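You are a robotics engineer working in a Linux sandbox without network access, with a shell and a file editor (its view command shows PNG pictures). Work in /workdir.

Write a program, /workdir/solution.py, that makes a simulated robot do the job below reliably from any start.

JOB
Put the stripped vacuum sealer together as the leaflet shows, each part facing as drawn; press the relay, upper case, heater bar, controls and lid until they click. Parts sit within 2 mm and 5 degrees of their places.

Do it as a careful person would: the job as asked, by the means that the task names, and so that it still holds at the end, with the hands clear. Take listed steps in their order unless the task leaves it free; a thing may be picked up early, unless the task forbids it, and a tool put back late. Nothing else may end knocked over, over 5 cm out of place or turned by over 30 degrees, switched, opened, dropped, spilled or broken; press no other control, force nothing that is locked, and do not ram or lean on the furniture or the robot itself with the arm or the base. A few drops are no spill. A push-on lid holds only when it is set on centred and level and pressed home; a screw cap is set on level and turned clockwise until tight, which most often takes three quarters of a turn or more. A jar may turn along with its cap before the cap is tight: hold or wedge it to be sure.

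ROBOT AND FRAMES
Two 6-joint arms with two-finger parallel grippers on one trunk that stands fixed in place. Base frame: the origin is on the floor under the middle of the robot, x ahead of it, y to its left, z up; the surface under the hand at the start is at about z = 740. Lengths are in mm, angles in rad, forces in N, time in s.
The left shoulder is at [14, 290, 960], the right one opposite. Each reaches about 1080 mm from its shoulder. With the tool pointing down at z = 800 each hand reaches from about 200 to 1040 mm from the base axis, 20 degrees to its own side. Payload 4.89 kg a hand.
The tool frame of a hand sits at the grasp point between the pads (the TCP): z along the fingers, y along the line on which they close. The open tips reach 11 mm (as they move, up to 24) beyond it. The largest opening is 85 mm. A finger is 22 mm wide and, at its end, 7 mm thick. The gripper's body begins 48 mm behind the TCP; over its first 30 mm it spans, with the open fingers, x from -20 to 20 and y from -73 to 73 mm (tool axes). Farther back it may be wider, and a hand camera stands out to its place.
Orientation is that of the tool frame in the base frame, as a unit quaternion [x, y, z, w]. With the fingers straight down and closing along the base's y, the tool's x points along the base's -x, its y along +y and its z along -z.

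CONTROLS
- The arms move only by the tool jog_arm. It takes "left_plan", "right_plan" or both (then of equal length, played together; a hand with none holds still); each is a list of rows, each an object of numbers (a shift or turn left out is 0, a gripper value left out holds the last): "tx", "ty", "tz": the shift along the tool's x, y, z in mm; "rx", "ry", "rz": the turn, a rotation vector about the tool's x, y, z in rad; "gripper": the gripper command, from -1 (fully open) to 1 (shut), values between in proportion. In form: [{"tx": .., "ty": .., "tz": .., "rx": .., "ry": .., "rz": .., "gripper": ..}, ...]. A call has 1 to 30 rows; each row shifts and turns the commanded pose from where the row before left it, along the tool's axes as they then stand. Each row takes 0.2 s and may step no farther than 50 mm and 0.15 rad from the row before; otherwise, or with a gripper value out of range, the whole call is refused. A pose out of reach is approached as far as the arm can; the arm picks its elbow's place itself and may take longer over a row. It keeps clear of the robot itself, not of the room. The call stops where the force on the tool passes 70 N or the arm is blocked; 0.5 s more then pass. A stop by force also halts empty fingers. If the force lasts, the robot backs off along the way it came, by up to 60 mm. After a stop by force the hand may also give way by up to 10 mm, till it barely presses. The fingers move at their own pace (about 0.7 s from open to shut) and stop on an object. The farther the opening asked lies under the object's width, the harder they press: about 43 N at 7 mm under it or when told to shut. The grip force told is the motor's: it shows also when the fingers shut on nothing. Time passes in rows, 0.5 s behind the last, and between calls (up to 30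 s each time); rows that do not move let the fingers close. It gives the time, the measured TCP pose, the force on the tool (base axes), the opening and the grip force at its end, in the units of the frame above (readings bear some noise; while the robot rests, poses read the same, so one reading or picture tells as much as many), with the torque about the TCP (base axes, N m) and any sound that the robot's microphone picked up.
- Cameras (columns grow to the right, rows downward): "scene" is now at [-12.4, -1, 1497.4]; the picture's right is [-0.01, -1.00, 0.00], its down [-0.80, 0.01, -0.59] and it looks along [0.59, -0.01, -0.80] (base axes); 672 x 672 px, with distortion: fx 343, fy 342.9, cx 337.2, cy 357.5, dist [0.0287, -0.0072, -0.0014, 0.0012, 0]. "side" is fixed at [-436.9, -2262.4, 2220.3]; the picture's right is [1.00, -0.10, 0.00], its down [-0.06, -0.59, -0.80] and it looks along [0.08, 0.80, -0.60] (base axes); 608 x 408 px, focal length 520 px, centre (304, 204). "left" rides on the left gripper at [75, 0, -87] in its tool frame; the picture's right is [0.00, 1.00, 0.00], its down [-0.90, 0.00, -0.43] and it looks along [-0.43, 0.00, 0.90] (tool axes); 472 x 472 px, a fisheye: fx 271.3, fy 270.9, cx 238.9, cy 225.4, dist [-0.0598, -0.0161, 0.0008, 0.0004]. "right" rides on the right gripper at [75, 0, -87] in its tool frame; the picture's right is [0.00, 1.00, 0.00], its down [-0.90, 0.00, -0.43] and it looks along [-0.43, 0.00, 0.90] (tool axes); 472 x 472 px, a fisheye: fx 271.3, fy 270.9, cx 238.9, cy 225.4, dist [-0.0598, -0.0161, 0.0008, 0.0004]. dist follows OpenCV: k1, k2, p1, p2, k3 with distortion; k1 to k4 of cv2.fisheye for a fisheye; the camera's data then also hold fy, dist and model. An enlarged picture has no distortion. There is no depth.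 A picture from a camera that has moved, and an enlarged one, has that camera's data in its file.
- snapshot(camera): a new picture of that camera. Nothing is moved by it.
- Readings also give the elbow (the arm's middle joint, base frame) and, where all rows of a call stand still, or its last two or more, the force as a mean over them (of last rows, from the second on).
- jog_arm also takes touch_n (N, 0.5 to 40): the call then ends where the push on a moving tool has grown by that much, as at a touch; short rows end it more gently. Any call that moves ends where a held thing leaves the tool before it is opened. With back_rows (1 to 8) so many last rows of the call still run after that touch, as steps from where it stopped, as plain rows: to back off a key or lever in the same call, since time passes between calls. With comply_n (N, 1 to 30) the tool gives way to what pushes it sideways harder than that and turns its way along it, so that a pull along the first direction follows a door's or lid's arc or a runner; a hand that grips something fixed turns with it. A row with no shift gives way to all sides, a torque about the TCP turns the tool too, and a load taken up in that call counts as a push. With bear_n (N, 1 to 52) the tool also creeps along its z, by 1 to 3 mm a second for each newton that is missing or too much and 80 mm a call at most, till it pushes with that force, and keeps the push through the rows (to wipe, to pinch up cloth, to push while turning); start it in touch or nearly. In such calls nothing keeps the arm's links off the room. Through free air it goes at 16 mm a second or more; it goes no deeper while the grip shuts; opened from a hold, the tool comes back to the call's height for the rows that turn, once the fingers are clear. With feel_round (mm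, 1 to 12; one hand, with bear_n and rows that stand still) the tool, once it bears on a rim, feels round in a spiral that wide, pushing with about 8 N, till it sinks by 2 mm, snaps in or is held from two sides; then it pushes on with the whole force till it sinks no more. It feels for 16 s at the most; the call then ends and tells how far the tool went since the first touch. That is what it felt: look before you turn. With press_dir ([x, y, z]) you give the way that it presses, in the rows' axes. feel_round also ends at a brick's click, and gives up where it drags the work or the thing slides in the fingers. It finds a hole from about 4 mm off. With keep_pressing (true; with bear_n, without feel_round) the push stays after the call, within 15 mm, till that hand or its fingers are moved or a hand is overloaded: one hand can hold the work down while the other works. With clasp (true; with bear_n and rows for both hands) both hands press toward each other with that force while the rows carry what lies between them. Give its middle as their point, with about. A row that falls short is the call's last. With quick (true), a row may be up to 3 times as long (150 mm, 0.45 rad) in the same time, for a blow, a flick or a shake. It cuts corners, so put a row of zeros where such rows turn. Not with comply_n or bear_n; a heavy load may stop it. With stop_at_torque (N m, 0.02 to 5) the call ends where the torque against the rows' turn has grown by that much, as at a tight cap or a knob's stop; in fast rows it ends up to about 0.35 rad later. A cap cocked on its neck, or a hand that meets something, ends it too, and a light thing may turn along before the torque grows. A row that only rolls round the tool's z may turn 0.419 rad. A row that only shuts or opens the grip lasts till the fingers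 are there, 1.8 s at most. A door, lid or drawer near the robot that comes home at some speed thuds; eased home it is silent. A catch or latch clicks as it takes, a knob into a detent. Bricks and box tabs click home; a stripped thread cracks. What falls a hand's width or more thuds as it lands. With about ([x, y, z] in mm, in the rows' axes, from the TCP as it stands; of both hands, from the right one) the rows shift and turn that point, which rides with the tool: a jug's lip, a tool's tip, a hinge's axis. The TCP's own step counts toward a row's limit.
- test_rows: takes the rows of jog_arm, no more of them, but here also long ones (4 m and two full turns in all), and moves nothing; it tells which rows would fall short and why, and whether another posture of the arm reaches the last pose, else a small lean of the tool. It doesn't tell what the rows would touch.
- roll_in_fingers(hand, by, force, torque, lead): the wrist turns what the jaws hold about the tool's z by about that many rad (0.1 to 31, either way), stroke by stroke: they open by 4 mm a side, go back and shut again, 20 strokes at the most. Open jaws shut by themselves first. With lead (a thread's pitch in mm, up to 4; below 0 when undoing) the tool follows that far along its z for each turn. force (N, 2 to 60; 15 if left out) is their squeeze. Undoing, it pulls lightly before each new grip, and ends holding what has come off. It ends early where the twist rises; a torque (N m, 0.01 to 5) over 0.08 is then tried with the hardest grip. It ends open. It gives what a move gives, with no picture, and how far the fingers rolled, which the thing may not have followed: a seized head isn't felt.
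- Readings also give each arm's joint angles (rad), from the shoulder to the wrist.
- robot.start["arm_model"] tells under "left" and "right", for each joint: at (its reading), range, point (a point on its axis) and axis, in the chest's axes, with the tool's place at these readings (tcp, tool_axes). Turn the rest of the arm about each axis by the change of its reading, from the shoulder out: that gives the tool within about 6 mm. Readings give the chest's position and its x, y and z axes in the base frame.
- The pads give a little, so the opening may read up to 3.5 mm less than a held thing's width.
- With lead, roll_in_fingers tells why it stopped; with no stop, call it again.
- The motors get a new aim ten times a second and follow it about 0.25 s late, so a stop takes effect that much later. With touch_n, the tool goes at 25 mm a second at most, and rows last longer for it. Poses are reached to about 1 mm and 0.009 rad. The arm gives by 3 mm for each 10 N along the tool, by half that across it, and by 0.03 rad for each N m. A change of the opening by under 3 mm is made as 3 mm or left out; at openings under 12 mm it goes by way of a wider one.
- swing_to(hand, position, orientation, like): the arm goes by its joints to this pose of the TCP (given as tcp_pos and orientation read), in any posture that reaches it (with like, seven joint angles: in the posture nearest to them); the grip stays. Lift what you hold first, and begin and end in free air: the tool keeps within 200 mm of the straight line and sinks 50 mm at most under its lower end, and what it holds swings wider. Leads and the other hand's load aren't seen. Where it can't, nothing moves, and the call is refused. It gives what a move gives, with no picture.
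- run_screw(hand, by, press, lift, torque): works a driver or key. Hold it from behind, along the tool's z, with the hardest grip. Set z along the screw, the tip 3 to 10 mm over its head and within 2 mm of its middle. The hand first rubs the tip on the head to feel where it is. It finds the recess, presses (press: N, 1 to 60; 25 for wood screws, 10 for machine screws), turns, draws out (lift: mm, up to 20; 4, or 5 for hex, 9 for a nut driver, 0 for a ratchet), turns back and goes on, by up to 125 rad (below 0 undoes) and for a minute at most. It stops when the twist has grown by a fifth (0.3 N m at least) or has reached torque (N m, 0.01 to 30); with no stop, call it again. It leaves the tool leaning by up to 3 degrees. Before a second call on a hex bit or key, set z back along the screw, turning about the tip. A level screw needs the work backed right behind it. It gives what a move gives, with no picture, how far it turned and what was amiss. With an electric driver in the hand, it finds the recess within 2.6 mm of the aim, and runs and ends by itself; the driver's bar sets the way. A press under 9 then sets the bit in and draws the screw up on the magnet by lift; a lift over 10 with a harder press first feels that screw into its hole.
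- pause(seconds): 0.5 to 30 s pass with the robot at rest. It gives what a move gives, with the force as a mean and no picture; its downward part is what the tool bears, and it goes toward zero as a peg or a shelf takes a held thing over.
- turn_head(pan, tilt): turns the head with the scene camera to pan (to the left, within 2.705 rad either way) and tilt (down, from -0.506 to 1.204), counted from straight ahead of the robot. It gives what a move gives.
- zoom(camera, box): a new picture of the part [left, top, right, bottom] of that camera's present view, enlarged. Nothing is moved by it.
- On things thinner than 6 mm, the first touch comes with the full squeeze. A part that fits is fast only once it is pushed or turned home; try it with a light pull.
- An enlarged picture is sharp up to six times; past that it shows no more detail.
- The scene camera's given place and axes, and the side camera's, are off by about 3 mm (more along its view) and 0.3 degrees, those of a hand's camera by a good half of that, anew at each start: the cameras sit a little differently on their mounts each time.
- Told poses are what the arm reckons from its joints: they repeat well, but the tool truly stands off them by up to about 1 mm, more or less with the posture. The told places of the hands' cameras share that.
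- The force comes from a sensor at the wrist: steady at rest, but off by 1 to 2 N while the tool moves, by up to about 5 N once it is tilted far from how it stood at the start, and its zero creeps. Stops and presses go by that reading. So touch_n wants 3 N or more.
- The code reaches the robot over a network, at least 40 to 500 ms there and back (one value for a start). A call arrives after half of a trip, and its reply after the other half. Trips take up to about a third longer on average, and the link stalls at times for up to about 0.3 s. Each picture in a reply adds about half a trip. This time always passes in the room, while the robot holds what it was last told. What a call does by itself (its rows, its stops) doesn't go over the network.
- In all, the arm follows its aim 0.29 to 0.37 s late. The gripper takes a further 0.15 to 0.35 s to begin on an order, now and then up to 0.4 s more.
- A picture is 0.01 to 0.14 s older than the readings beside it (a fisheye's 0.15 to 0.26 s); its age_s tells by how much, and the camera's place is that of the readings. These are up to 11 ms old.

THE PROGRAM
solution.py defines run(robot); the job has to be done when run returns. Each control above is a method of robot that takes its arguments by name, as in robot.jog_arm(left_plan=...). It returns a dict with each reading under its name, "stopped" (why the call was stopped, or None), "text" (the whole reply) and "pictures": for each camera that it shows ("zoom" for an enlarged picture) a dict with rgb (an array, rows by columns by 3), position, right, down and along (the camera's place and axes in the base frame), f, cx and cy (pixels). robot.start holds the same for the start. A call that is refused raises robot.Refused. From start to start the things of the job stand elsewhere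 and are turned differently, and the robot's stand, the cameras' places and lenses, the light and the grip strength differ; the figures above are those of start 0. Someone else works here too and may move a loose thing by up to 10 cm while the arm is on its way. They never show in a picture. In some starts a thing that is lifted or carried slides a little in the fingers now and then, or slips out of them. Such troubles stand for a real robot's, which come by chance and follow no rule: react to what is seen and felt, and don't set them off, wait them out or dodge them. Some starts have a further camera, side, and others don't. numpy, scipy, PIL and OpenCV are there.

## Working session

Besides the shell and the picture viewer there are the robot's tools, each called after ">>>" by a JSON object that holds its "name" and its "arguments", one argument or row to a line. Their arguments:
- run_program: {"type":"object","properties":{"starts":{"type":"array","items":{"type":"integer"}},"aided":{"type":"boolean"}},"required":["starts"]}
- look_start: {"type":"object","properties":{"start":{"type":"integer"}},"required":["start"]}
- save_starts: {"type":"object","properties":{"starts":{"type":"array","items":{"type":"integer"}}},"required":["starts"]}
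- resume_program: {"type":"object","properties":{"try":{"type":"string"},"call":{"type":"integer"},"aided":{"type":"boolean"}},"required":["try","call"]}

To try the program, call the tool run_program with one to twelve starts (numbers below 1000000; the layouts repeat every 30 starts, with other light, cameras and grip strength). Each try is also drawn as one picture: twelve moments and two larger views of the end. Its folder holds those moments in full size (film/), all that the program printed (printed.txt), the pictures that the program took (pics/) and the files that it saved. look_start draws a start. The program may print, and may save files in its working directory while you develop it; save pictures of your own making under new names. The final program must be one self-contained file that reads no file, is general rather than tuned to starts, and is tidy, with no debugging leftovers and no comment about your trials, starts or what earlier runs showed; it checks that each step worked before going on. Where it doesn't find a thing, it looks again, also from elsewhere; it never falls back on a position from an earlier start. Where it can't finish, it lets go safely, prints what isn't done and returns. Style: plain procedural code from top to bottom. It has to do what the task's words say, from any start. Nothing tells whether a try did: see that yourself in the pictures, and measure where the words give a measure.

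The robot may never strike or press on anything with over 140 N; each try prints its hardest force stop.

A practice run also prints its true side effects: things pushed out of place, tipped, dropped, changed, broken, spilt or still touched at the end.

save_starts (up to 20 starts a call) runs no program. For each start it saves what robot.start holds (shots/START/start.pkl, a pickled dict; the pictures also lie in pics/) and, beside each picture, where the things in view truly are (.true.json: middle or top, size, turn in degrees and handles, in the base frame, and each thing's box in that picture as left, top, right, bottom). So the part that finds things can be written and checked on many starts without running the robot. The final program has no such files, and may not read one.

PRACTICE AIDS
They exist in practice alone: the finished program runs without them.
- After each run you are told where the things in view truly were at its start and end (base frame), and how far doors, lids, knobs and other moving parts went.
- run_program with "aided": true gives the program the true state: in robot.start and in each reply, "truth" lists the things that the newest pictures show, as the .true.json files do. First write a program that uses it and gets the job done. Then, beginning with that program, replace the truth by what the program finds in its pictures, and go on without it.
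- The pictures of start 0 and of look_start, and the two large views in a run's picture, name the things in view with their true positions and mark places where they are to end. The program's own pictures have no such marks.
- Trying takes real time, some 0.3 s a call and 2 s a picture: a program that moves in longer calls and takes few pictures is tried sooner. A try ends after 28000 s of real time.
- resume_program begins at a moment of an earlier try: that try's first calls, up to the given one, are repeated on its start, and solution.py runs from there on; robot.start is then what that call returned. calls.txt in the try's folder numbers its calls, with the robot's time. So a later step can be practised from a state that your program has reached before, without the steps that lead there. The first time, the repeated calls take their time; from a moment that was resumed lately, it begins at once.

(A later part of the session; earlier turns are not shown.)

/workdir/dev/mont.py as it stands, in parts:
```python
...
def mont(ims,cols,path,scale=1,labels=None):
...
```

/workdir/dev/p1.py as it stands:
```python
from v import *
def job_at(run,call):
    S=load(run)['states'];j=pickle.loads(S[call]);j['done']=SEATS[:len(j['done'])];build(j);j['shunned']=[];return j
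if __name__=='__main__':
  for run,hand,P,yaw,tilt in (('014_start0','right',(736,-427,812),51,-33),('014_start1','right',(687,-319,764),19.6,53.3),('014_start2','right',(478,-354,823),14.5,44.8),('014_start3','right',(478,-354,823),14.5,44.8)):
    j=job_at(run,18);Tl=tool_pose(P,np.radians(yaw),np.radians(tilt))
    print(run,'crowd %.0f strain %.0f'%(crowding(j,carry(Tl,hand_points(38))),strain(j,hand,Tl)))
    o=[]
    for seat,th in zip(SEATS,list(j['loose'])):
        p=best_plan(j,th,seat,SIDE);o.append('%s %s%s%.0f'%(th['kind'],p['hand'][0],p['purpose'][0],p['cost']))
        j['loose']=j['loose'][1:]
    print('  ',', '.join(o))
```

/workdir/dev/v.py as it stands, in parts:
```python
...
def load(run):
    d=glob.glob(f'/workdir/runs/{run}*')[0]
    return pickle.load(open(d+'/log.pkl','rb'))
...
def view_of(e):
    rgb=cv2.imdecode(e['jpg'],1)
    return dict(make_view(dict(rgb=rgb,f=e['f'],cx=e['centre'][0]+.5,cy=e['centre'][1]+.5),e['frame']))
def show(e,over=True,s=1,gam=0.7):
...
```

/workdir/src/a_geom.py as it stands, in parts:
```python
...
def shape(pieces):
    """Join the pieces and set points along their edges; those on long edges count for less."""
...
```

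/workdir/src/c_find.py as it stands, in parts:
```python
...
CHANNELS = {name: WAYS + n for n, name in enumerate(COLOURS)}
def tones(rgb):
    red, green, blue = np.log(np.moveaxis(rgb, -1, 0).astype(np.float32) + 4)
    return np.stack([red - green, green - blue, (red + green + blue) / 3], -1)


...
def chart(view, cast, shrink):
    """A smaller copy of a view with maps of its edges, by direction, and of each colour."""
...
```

View /workdir/pics/m.png

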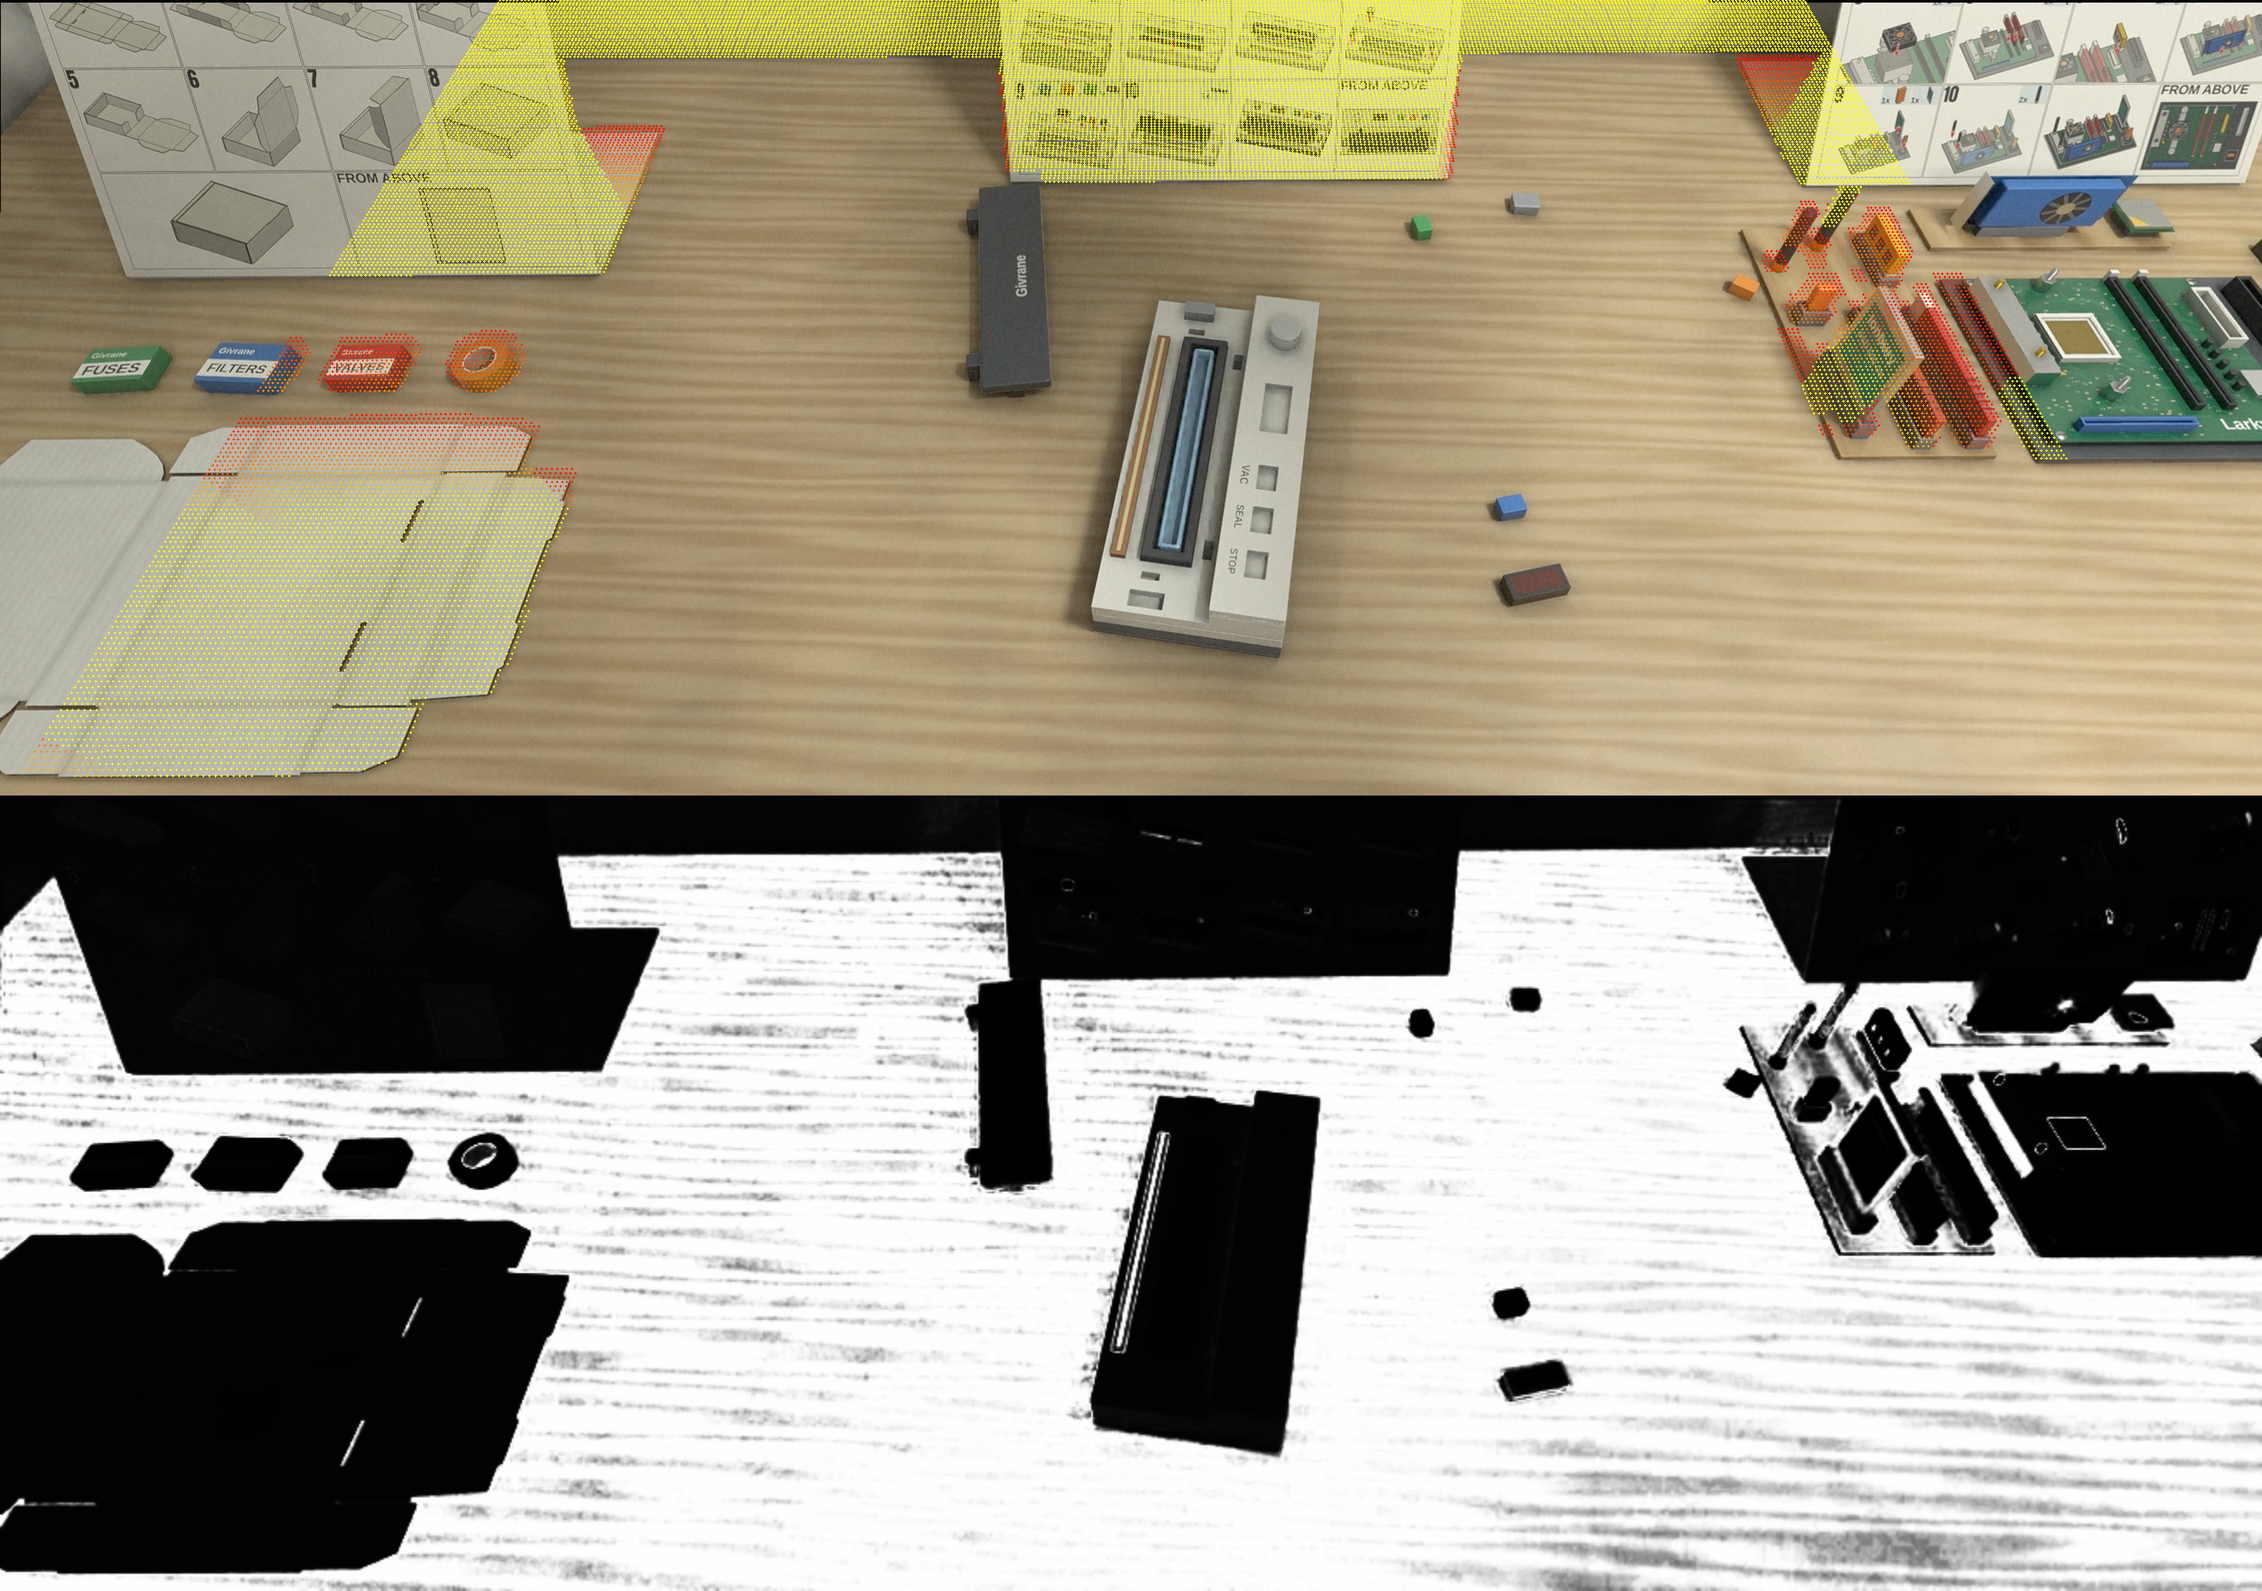

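```bash
cd /workdir/dev; cat > w4.py <<'E'
from p1 import *
ims=[]
for run in('016_start6','016_start4','016_start7','016_start8','016_start3','016_start5'):
    V=load(run)['views'];e=V[4];v=view_of(e);j=job_at(run,18)
    sheet=chart(v,j['cast']['scene'],2);wood=sheet['maps'][CHANNELS['wood'],1:-1,1:-1]
    rgb=cv2.resize(v['rgb'].astype('f4'),wood.shape[::-1],interpolation=cv2.INTER_AREA);t=tones(cv2.GaussianBlur(rgb,(0,0),.6))[...,2]
    w=(wood>.8).astype('f4')+1e-4;light=t-cv2.blur(w*t,(151,151))/cv2.blur(w,(151,151))
    im=(255*(rgb/255)**.7).astype('u1');ok=wood>=.25
    im[~ok]=im[~ok]//3
    for th,c in((-.45,(0,0,255)),(-.6,(0,255,0)),(-.8,(255,0,0))): im[ok&(light<th)]=c
    ims.append(cv2.resize(im,(1300,440))[:330,250:])
cv2.imwrite('/workdir/pics/m.png',np.vstack([np.hstack(ims[i:i+2]) for i in(0,2,4)])[...,::-1])
E
python3 w4.py
```

```text
(no output)
```

View /workdir/pics/m.png

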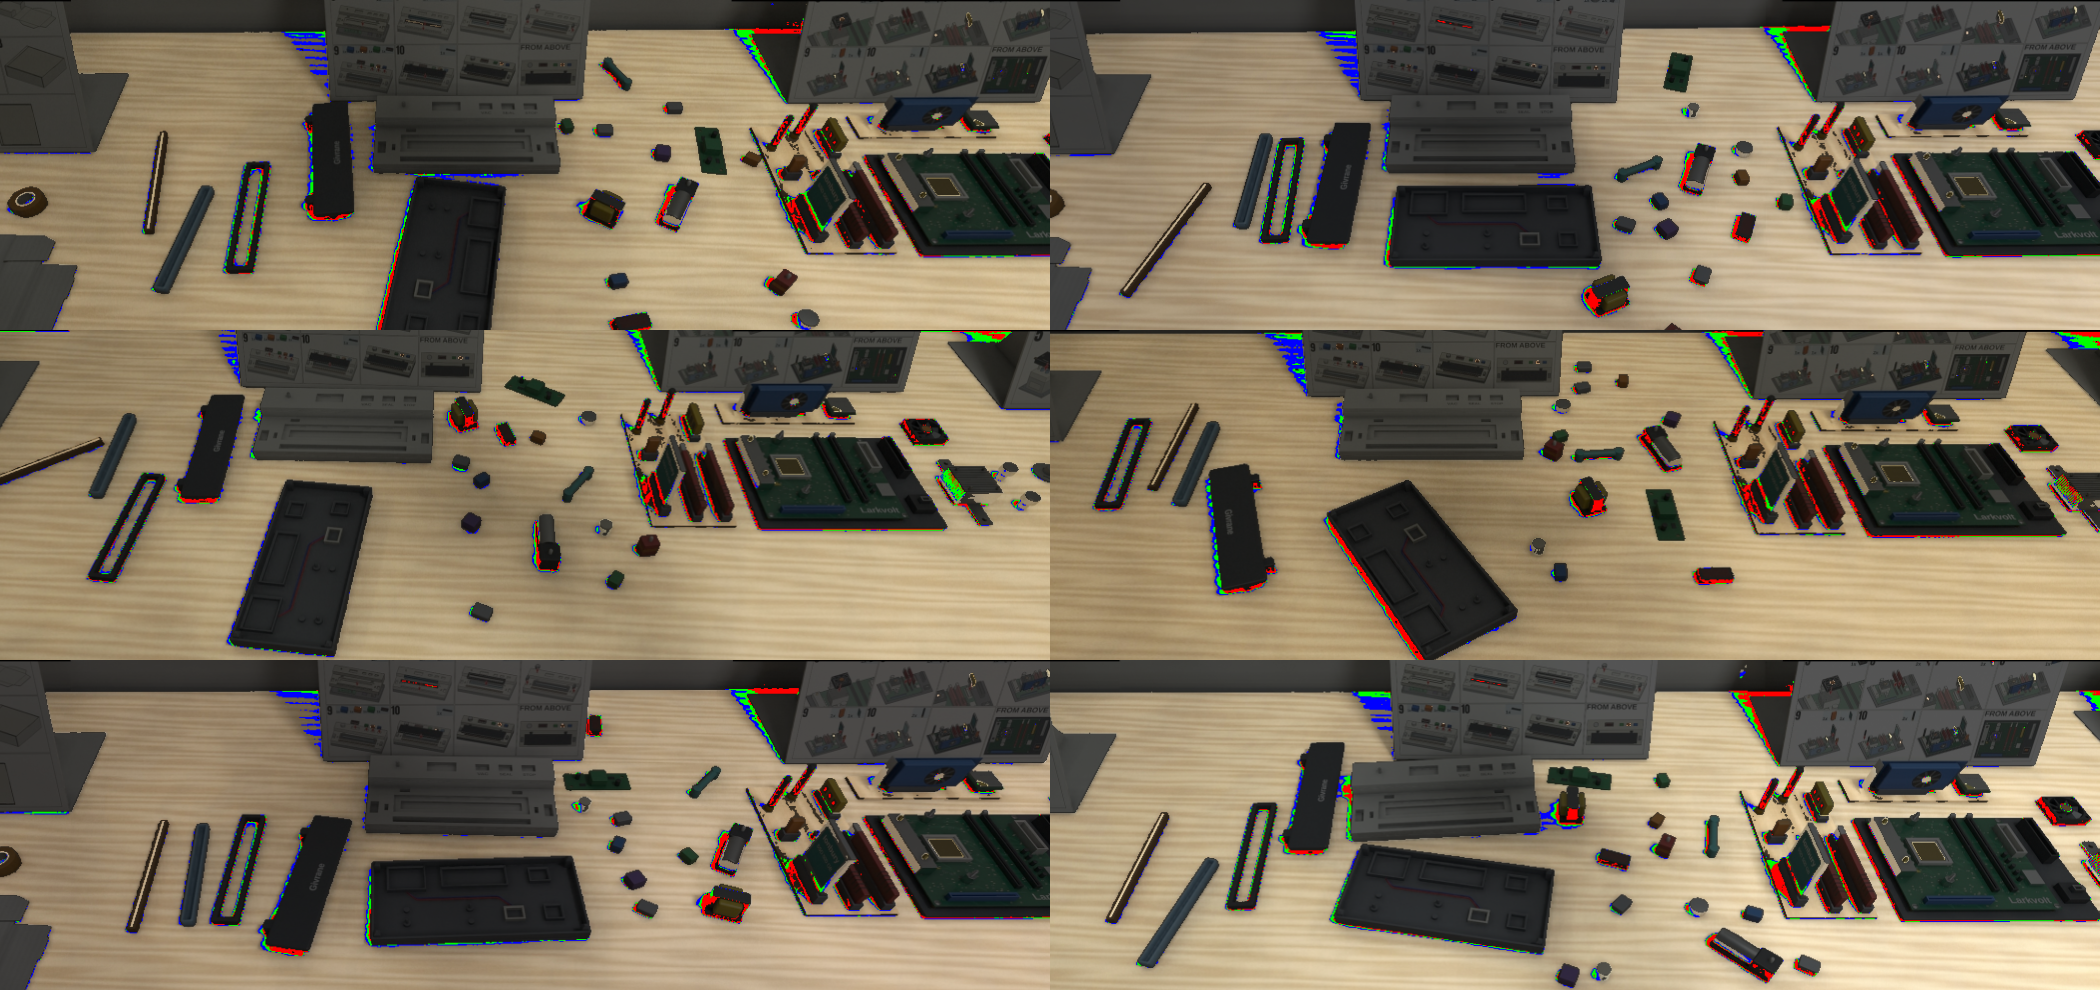

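```bash
cd /workdir; grep -A30 "== catch (call 317" runs/016_start4/log.txt | grep -v "best v" | cut -c1-230; grep -A14 "== heater" runs/016_start7/log.txt | grep -v "best v" | cut -c1-330; grep -A48 "== pump" runs/016_start8/log.txt | grep -v "best v"| cut -c1-260
```

```text
== catch (call 317, 461 s real)
  plan 4.8 right 24.0 38.0 turn
   #318 t720 r n12  -> [ 592.2 -230.1  811.7] y-23.4 t-0.1 F[-1.8, 1.0, -0.2] w70.5/0 
     sightings v97 ['0.57', '0.40', '0.25']
  located catch [528.7 -202.8 746.0 | 109.1 90.0 -95.1] [ 520.52 -199.12  746.  ]
     cuts 1.20
  plan 28.0 right 24.0 38.0 turn
   #321 t725 r n11  -> [ 506.5 -193.7  813.1] y-24.0 t-35.7 F[-2.5, 0.6, 0.9] w38.5/0 
   #322 t728 r n14 {'touch_n': 8} -> [ 506.6 -192.9  774.3] y-24.0 t-35.6 F[-3.3, -0.2, 0.9] w38.5/0 TOUCH 12 
 HITCH the right hand was stopped on its way
   #323 t730 r n3  -> [ 506.7 -192.8  890.3] y-24.0 t-35.6 F[-2.9, 0.4, 0.8] w38.5/0 
  plan 33.5 left 24.0 38.0 turn
   #324 t735 r n15  -> [ 421.2 -659.7 1030.5] y0.1 t-0.1 F[-0.4, 1.7, 0.5] w70.5/0 
   #325 t741 l n27  -> [ 597.  -228.9  812.4] y-23.9 t-0.2 F[0.0, 0.1, 1.0] w70.5/0 
   #326 t743 l n3  -> [ 590.6 -230.8  812.4] y-23.9 t-0.2 F[-0.3, -0.3, 0.8] w70.5/0 
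     sightings v99 ['0.54', '0.43', '0.29', '0.22']
  located catch [528.6 -203.1 746.0 | -119.9 -90.0 96.0] [ 520.35 -199.47  746.  ]
     cuts 1.30
  plan 33.0 left 24.0 38.0 turn
   #329 t748 l n11  -> [ 506.1 -193.7  811.7] y-23.5 t-35.8 F[1.2, -0.5, -1.0] w38.5/0 
   #330 t752 l n14 {'touch_n': 8} -> [ 506.5 -194.3  773.8] y-23.6 t-35.6 F[0.8, -1.0, 0.2] w38.5/0 TOUCH 13 
 HITCH the left hand was stopped on its way
   #331 t753 l n3  -> [ 506.  -194.2  890.2] y-23.5 t-35.7 F[1.2, -0.1, -0.8] w38.5/0 
  plan 41.0 right 18.0 32.0 fetch
   #332 t759 l n24  -> [ 410.5  659.4 1029.3] y0.5 t-0.6 F[-0.2, -0.6, 0.6] w70.5/0 
   #333 t763 r n17  -> [ 588.8 -229.4  812.9] y-24.0 t-0.2 F[-0.5, 1.2, 1.0] w70.5/0 
     sightings v101 ['0.57', '0.38', '0.28']
== heater (call 265, 398 s real)
  plan 1.7 left 10 24 seat
   #266 t604 l n15  -> [692.3 616.  882.5] y-55.8 t-0.0 F[-0.2, 0.6, -0.7] w70.8/0 
     sightings v74 ['0.41', '0.24', '0.22', '0.20', '0.19', '0.17']
  located heater [691.2 617.6 740.0 | -0.0 -0.0 123.9] [691.21 617.57 746.05]
  plan 1.7 left 10 24 seat
   #270 t609 l n6  -> [690.9 617.6 812.6] y-55.8 t-0.0 F[-0.3, 0.4, -0.5] w24.3/0 
   #271 t613 l n12 {'touch_n': 8} -> [690.5 617.3 772.5] y-55.8 t-0.0 F[-0.3, 0.4, -0.2] w24.3/0 
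   #272 t614 l n1  -> [690.5 617.3 772.7] y-55.8 t-0.0 F[-0.5, 0.4, 0.1] w9.9/36 
  held [0.1 0.1 32.7 | -180.0 0.0 0.1] vs plan [0.1 0.1 -0.1 | 0.0 0.0 0.1]
   #275 t617 l n16  -> [646.  503.4 857. ] y-44.7 t0.0 F[-0.3, 0.9, -0.1] w0.0/29 stopped in row 5 (left hand): the held thing left the tool; the commanded pose is now the measured one
 HITCH the left hand was stopped on its way
   #276 t618 l n1  -> [645.9 503.3 890.1] y-44.8 t-0.0 F[-0.3, 0.5, -0.6] w0.0/29 
== pump (call 43, 199 s real)
  plan 4.4 right 27.6 41.6 seat
   #44 t101 r n16  -> [ 818.  -300.   845.8] y16.8 t-0.2 F[-0.6, -0.1, -0.2] w70.8/0 
     sightings v13 ['0.49', '0.44', '0.18', '0.17']
  located pump [740.4 -319.7 740.0 | 0.0 0.0 16.5] [ 740.39 -319.71  757.5 ]
  plan 4.4 right 27.6 41.6 seat
   #47 t105 r n6  -> [ 761.5 -313.8  820.5] y16.8 t-0.2 F[0.1, 0.1, -0.2] w41.5/0 
   #48 t108 r n12 {'touch_n': 8} -> [ 761.3 -314.3  781.2] y16.8 t-0.2 F[-0.4, -0.2, 0.1] w41.5/0 
   #49 t110 r n1  -> [ 761.4 -314.3  781.4] y16.8 t-0.2 F[-0.1, -0.2, 0.5] w28.1/29 
  held [22.3 0.1 41.3 | 180.0 -0.2 -179.9] vs plan [0.1 0.0 0.7 | 0.0 0.2 0.1]
   #51 t112 r n15  -> [ 720.7 -247.3  833.5] y19.0 t-0.0 F[0.2, -0.1, -0.2] w17.7/0 stopped in row 4 (right hand): the held thing left the tool; the commanded pose is now the measured one
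 HITCH the right hand was stopped on its way
   #52 t113 r n2  -> [ 720.6 -247.4  890.1] y18.9 t0.1 F[-0.1, 0.0, -0.3] w17.7/0 
   #53 t116 l n13  -> [ 469.3  330.5 1220.1] y-0.0 t-0.1 F[-0.2, -0.4, -0.1] w70.5/0 
   #54 t121 r n14  -> [ 469.9 -329.7 1220. ] y0.0 t-0.2 F[-0.2, 0.2, -0.1] w69.9/0 
 survey ('high',) lower case 0.49 [513.  52.]; pump 0.43 [ 747. -320.]; transformer 0.39 [ 632. -195.]; pipe 0.75 [ 732. -222.]; filter 0.75 [ 541. -114.]; relay 0.77 [ 820. -353.]; board 0.61 [ 611. -302.]; upper case 0.42 [798.  36.]; tray 0.76 [717. 392.]; 
   #63 t156 r n13  -> [ 419.2 -659.3 1030.2] y-0.0 t0.0 F[0.1, -0.1, 0.2] w69.9/0 
   #64 t159 l n13  -> [513.2  52.5 930.1] y-59.3 t-0.1 F[0.1, -0.1, 0.1] w70.5/0 
     sightings v17 ['0.50', '0.38', '0.33', '0.27', '0.26', '0.21']
  located lower case [513.2 50.7 740.0 | -0.0 0.0 31.3] [513.18  50.69 760.5 ]
  plan 34.3 right 27.6 41.6 seat
   #68 t169 l n19  -> [ 419.5  660.1 1029.6] y-0.0 t0.1 F[-0.3, -0.2, 0.3] w70.5/0 
   #69 t174 r n18  -> [ 822.5 -304.9  846.1] y14.0 t0.0 F[0.4, -0.2, 0.1] w69.9/0 
     sightings v20 ['0.46', '0.30', '0.29', '0.25', '0.21', '0.20']
  located pump [744.2 -318.4 740.0 | 0.0 0.0 14.4] [ 744.22 -318.35  757.5 ]
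  plan 34.3 right 27.6 41.6 seat
   #72 t178 r n6  -> [ 765.2 -313.   821.1] y14.4 t0.0 F[0.4, 0.3, 0.3] w42.0/0 
   #73 t181 r n13 {'touch_n': 8} -> [ 765.8 -313.   780.2] y14.5 t0.0 F[0.2, 0.2, 0.2] w42.0/0 
   #74 t183 r n1  -> [ 765.8 -313.   780.2] y14.5 t0.0 F[0.1, 0.2, 0.2] w18.0/0 
   #75 t184 r n1  -> [ 765.8 -313.   780.2] y14.5 t0.0 F[0.1, 0.3, 0.3] w42.0/0 
 HITCH the fingers missed the pump
   #76 t186 r n3  -> [ 765.6 -312.9  890. ] y14.5 t0.0 F[0.0, -0.2, -0.2] w42.0/0 
  plan 44.2 right 27.6 41.6 fetch
   #77 t188 r n6  -> [ 819.4 -300.1  847.6] y14.5 t0.0 F[-0.3, -0.1, 0.1] w69.9/0 
     sightings v22 ['0.09', '0.08', '0.07', '0.07', '0.07', '0.06']
 HITCH the pump is not where it was seen
   #79 t190 r n1  -> [ 819.5 -300.   889.3] y14.4 t0.0 F[-0.6, 0.2, 0.2] w69.9/0 
   #80 t194 l n13  -> [ 470.5  330.1 1220. ] y-0.0 t-0.2 F[0.1, -0.1, -0.3] w70.5/0 
   #81 t197 r n15  -> [ 469.4 -329.2 1219.7] y0.2 t0.0 F[0.0, -0.3, -0.2] w69.9/0 
 survey ('high',) lower case 0.42 [512.  48.]; pump 0.44 [ 826. -272.]; transformer 0.39 [ 633. -197.]; pipe 0.75 [ 733. -224.]; filter 0.77 [ 542. -115.]; relay 0.79 [ 821. -354.]; board 0.61 [ 612. -304.]; upper case 0.59 [795.  33.]; tray 0.77 [718. 391.]; 
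```

```bash
cd /workdir; for d in runs/014_start[012] runs/016_start[4568]; do echo $d; awk '/== display/{f=1} /== lid/{f=0} f' $d/log.txt | grep -E "to go|held|take" | cut -c1-110 | tr -s ' ' | tr '\n' ';' | cut -c1-620; echo; done; python3 dev/s.py 016 | grep -E "^lid|key|knob" | cut -c1-170; cd dev; cat > m12.py <<'E'
from v import *
ims=[]
for r in('014_start2','016_start6','016_start8','016_start4'):
    V=load(r)['views']
    for t in('take:display','line_up:display'):
        ims.append(show([e for e in V if e['tag']==t][0]))
mont(ims,4,'/workdir/pics/m.png',1,['']*8)
E
python3 m12.py
```

```text
runs/014_start0
 best v146 take display m0.62 d[-0.0 0.1 -0.0 | -0.0 0.0 -0.3]; held [0.5 -0.0 32.5 | -180.0 0.6 0.3] vs plan [0.1 -0.0 0.3 | 0.0 0.6 0.3]; to go 11.3 off [-0.26 0.06]; to go 1.6 off [0.24 0.16]; to go 0.3 off [0.26 0.25];

runs/014_start1
 best v119 take display m0.54 d[0.2 -0.1 0.0 | -0.0 -0.0 0.0]; held [-0.4 -0.0 29.7 | 179.8 -0.0 90.0] vs plan [-0.3 -0.0 -0.2 | 0.0 -0.2 -0.0]; to go 10.4 off [ 0.06 -0.4 ]; to go 1.7 off [0.1 0.07]; to go -0.5 off [0.05 0.08];

runs/014_start2
 best v137 take display m0.49 d[-0.1 0.5 -0.0 | 0.0 0.0 0.1]; held [0.1 -0.1 29.8 | -179.8 0.0 89.9] vs plan [-0.1 -0.1 -0.1 | -0.0 0.2 -0.1]; to go 10.9 off [-0.91 0.18]; to go 5.2 off [-0.02 -0.18]; to go 11.0 off [ 0.31 -0.05]; to go 5.1 off [ 0.55 -0.05]; #495 t1144 l n3 {'bear_n': 12, 'feel_round': 3} -> [617.7 167.7 827.8] y0.9 t-1.3 F[0.8, -0.1, 1.9] w44.0/2; to go 2.0 off [-0.45 -1.66]; to go -0.9 off [-0.74 -0.8 ];

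runs/016_start4
 best v150 take display m0.74 d[-0.3 0.2 0.0 | -0.0 -0.0 -0.1]; held [0.3 0.1 32.4 | 180.0 -0.3 0.1] vs plan [0.5 0.1 0.3 | -0.0 -0.3 0.1]; to go 11.1 off [0.35 0.17]; to go 6.3 off [ 0.44 -0.44]; to go 10.1 off [-0.18 -0.74]; to go 1.9 off [-0.79 -0.02]; to go -1.2 off [-1.03 -0.06];

runs/016_start5
 best v127 take display m0.56 d[-0.2 0.1 -0.0 | -0.0 -0.0 -0.1]; held [0.5 0.0 29.5 | -179.5 -0.0 90.1] vs plan [0.2 0.0 -0.4 | 0.0 0.5 0.1]; to go 10.4 off [-0.02 0.62]; to go 2.3 off [-0.43 -0.45]; to go 0.0 off [-0.74 -0.06];

runs/016_start6
 best v150 take display m0.60 d[0.0 0.0 -0.0 | 0.0 -0.0 0.0]; held [0.6 -0.0 30.2 | -180.0 0.0 90.0] vs plan [0.6 -0.0 0.3 | -0.0 0.0 -0.0]; to go 11.2 off [-0.4 0.09]; to go 5.9 off [-0.17 -0.07]; to go 10.4 off [-0.07 0.14]; to go 5.7 off [0.3 0.4]; #523 t1175 r n3 {'bear_n': 12, 'feel_round': 3} -> [478.7 -73. 829.1] y81.0 t-1.1 F[0.5, 5.4, -0.8] w44.0/; to go 2.4 off [0.17 0.88]; to go -1.0 off [0.27 0.75];

runs/016_start8
 best v150 take display m0.57 d[0.0 0.6 -0.0 | 0.0 0.0 0.2]; held [0.6 0.0 32.4 | -180.0 -0.4 179.8] vs plan [0.3 0.0 0.3 | -0.0 0.4 -0.2]; to go 10.4 off [1.18 0.39]; to go 6.2 off [1.26 0.43]; to go 10.7 off [0.69 0.13]; to go 6.5 off [0.5 0.63]; #526 t1157 r n3 {'bear_n': 12, 'feel_round': 3} -> [464.2 72.9 831. ] y31.3 t0.5 F[1.8, -4.0, 0.5] w20.0/2; to go 2.1 off [-0.52 0.51]; to go -0.8 off [-0.75 0.15];

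knob@298: s65 l61 s57 l66 t61 T C69 h59 h59 h70 C61 >15.9 >2.6 SNAP >-1.9
blue key@415: s71 l64 l64 s54 l57 k0.10 t66 T C77 h60 h83 h80 C67 >10.6 >5.4 h73 h75 h76 C73 >10.2 >6.1 SNAP >0.5
orange key@438: s70 l68 s58 l67 t73 T C75 h66 h79 h82 C63 >11.0 SNAP >0.3
green key@456: s75 l69 s67 l68 t70 T C75 h78 h84 h84 C84 >9.9 >4.9 h77 h84 h83 C83 >10.2 >5.1 SNAP >0.2
lid@502: s59 l79 l79 l62 t82 T C73 h77 h77 h77 C55 >11.0 >2.2 SNAP >0.6
knob@279: s71 l72 t62 T C70 h59 h65 h62 C61 >15.8 >2.3 >-1.4 SNAP [1.7]
blue key@380: s58 l64 k0.20 t82 T C68 h83 h84 h83 C73 >9.9 >5.0 h84 h85 h85 C67 >10.2 >5.4 SNAP >0.3
orange key@400: s68 l64 k0.10 t75 T C74 h72 h76 h81 C61 >9.6 SNAP >0.2
green key@417: s73 l63 t66 T C70 h63 h68 h69 C66 >10.2 >5.7 h63 h68 h69 C67 >10.1 SNAP >0.1
lid@454: s65 l85 l71 l39 t83 T C78 h82 h84 h83 C65 >11.2 >2.4 SNAP >-8.7
knob@308: s59 l55 Prs23 t57 T C73 h51 h57 h57 C65 >14.8 >10.3 h52 h57 h57 C52 >14.9 >2.6 >-1.4 SNAP [1.6]
blue key@441: s68 l66 k0.10 t79 T C77 h65 h75 h69 C59 >10.2 SNAP >0.3
orange key@456: s58 l59 s51 l59 !the right hand was stopped on its way! s61 l60 t57 T C75 h66 h75 h71 C74 >9.7 SNAP >0.1
green key@481: s74 l70 s62 l70 l70 k0.00 t72 T C68 h72 h78 h79 C68 >10.0 >4.6 h68 h78 h80 C68 >9.9 SNAP >-0.2
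lid@526: s62 l77 l65 l39 t83 T C78 h73 h74 h77 C73 >11.9 >1.8 SNAP >-7.3
knob@337: Plf48 s10 !the knob is not where it was seen! SURVEY s63 l80 l79 s66 l62 l41 t53 T C74 h54 h55 h56 C68 >15.3 >2.3 >-3.0 SNAP
blue key@459: s71 l70 k0.10 t77 T C83 h79 h81 h82 C87 >9.8 SNAP >0.2
orange key@474: s70 l65 k0.30 t76 T C83 h59 h84 h83 C67 >8.3 SNAP >-0.3
green key@491: s75 l70 l70 k0.10 t67 T C80 h71 h78 h78 C65 >10.1 SNAP >0.2
lid@529: s64 l85 l44 l58 t82 T C78 h79 h82 h81 C78 >11.4 >1.7 SNAP >-8.5
```

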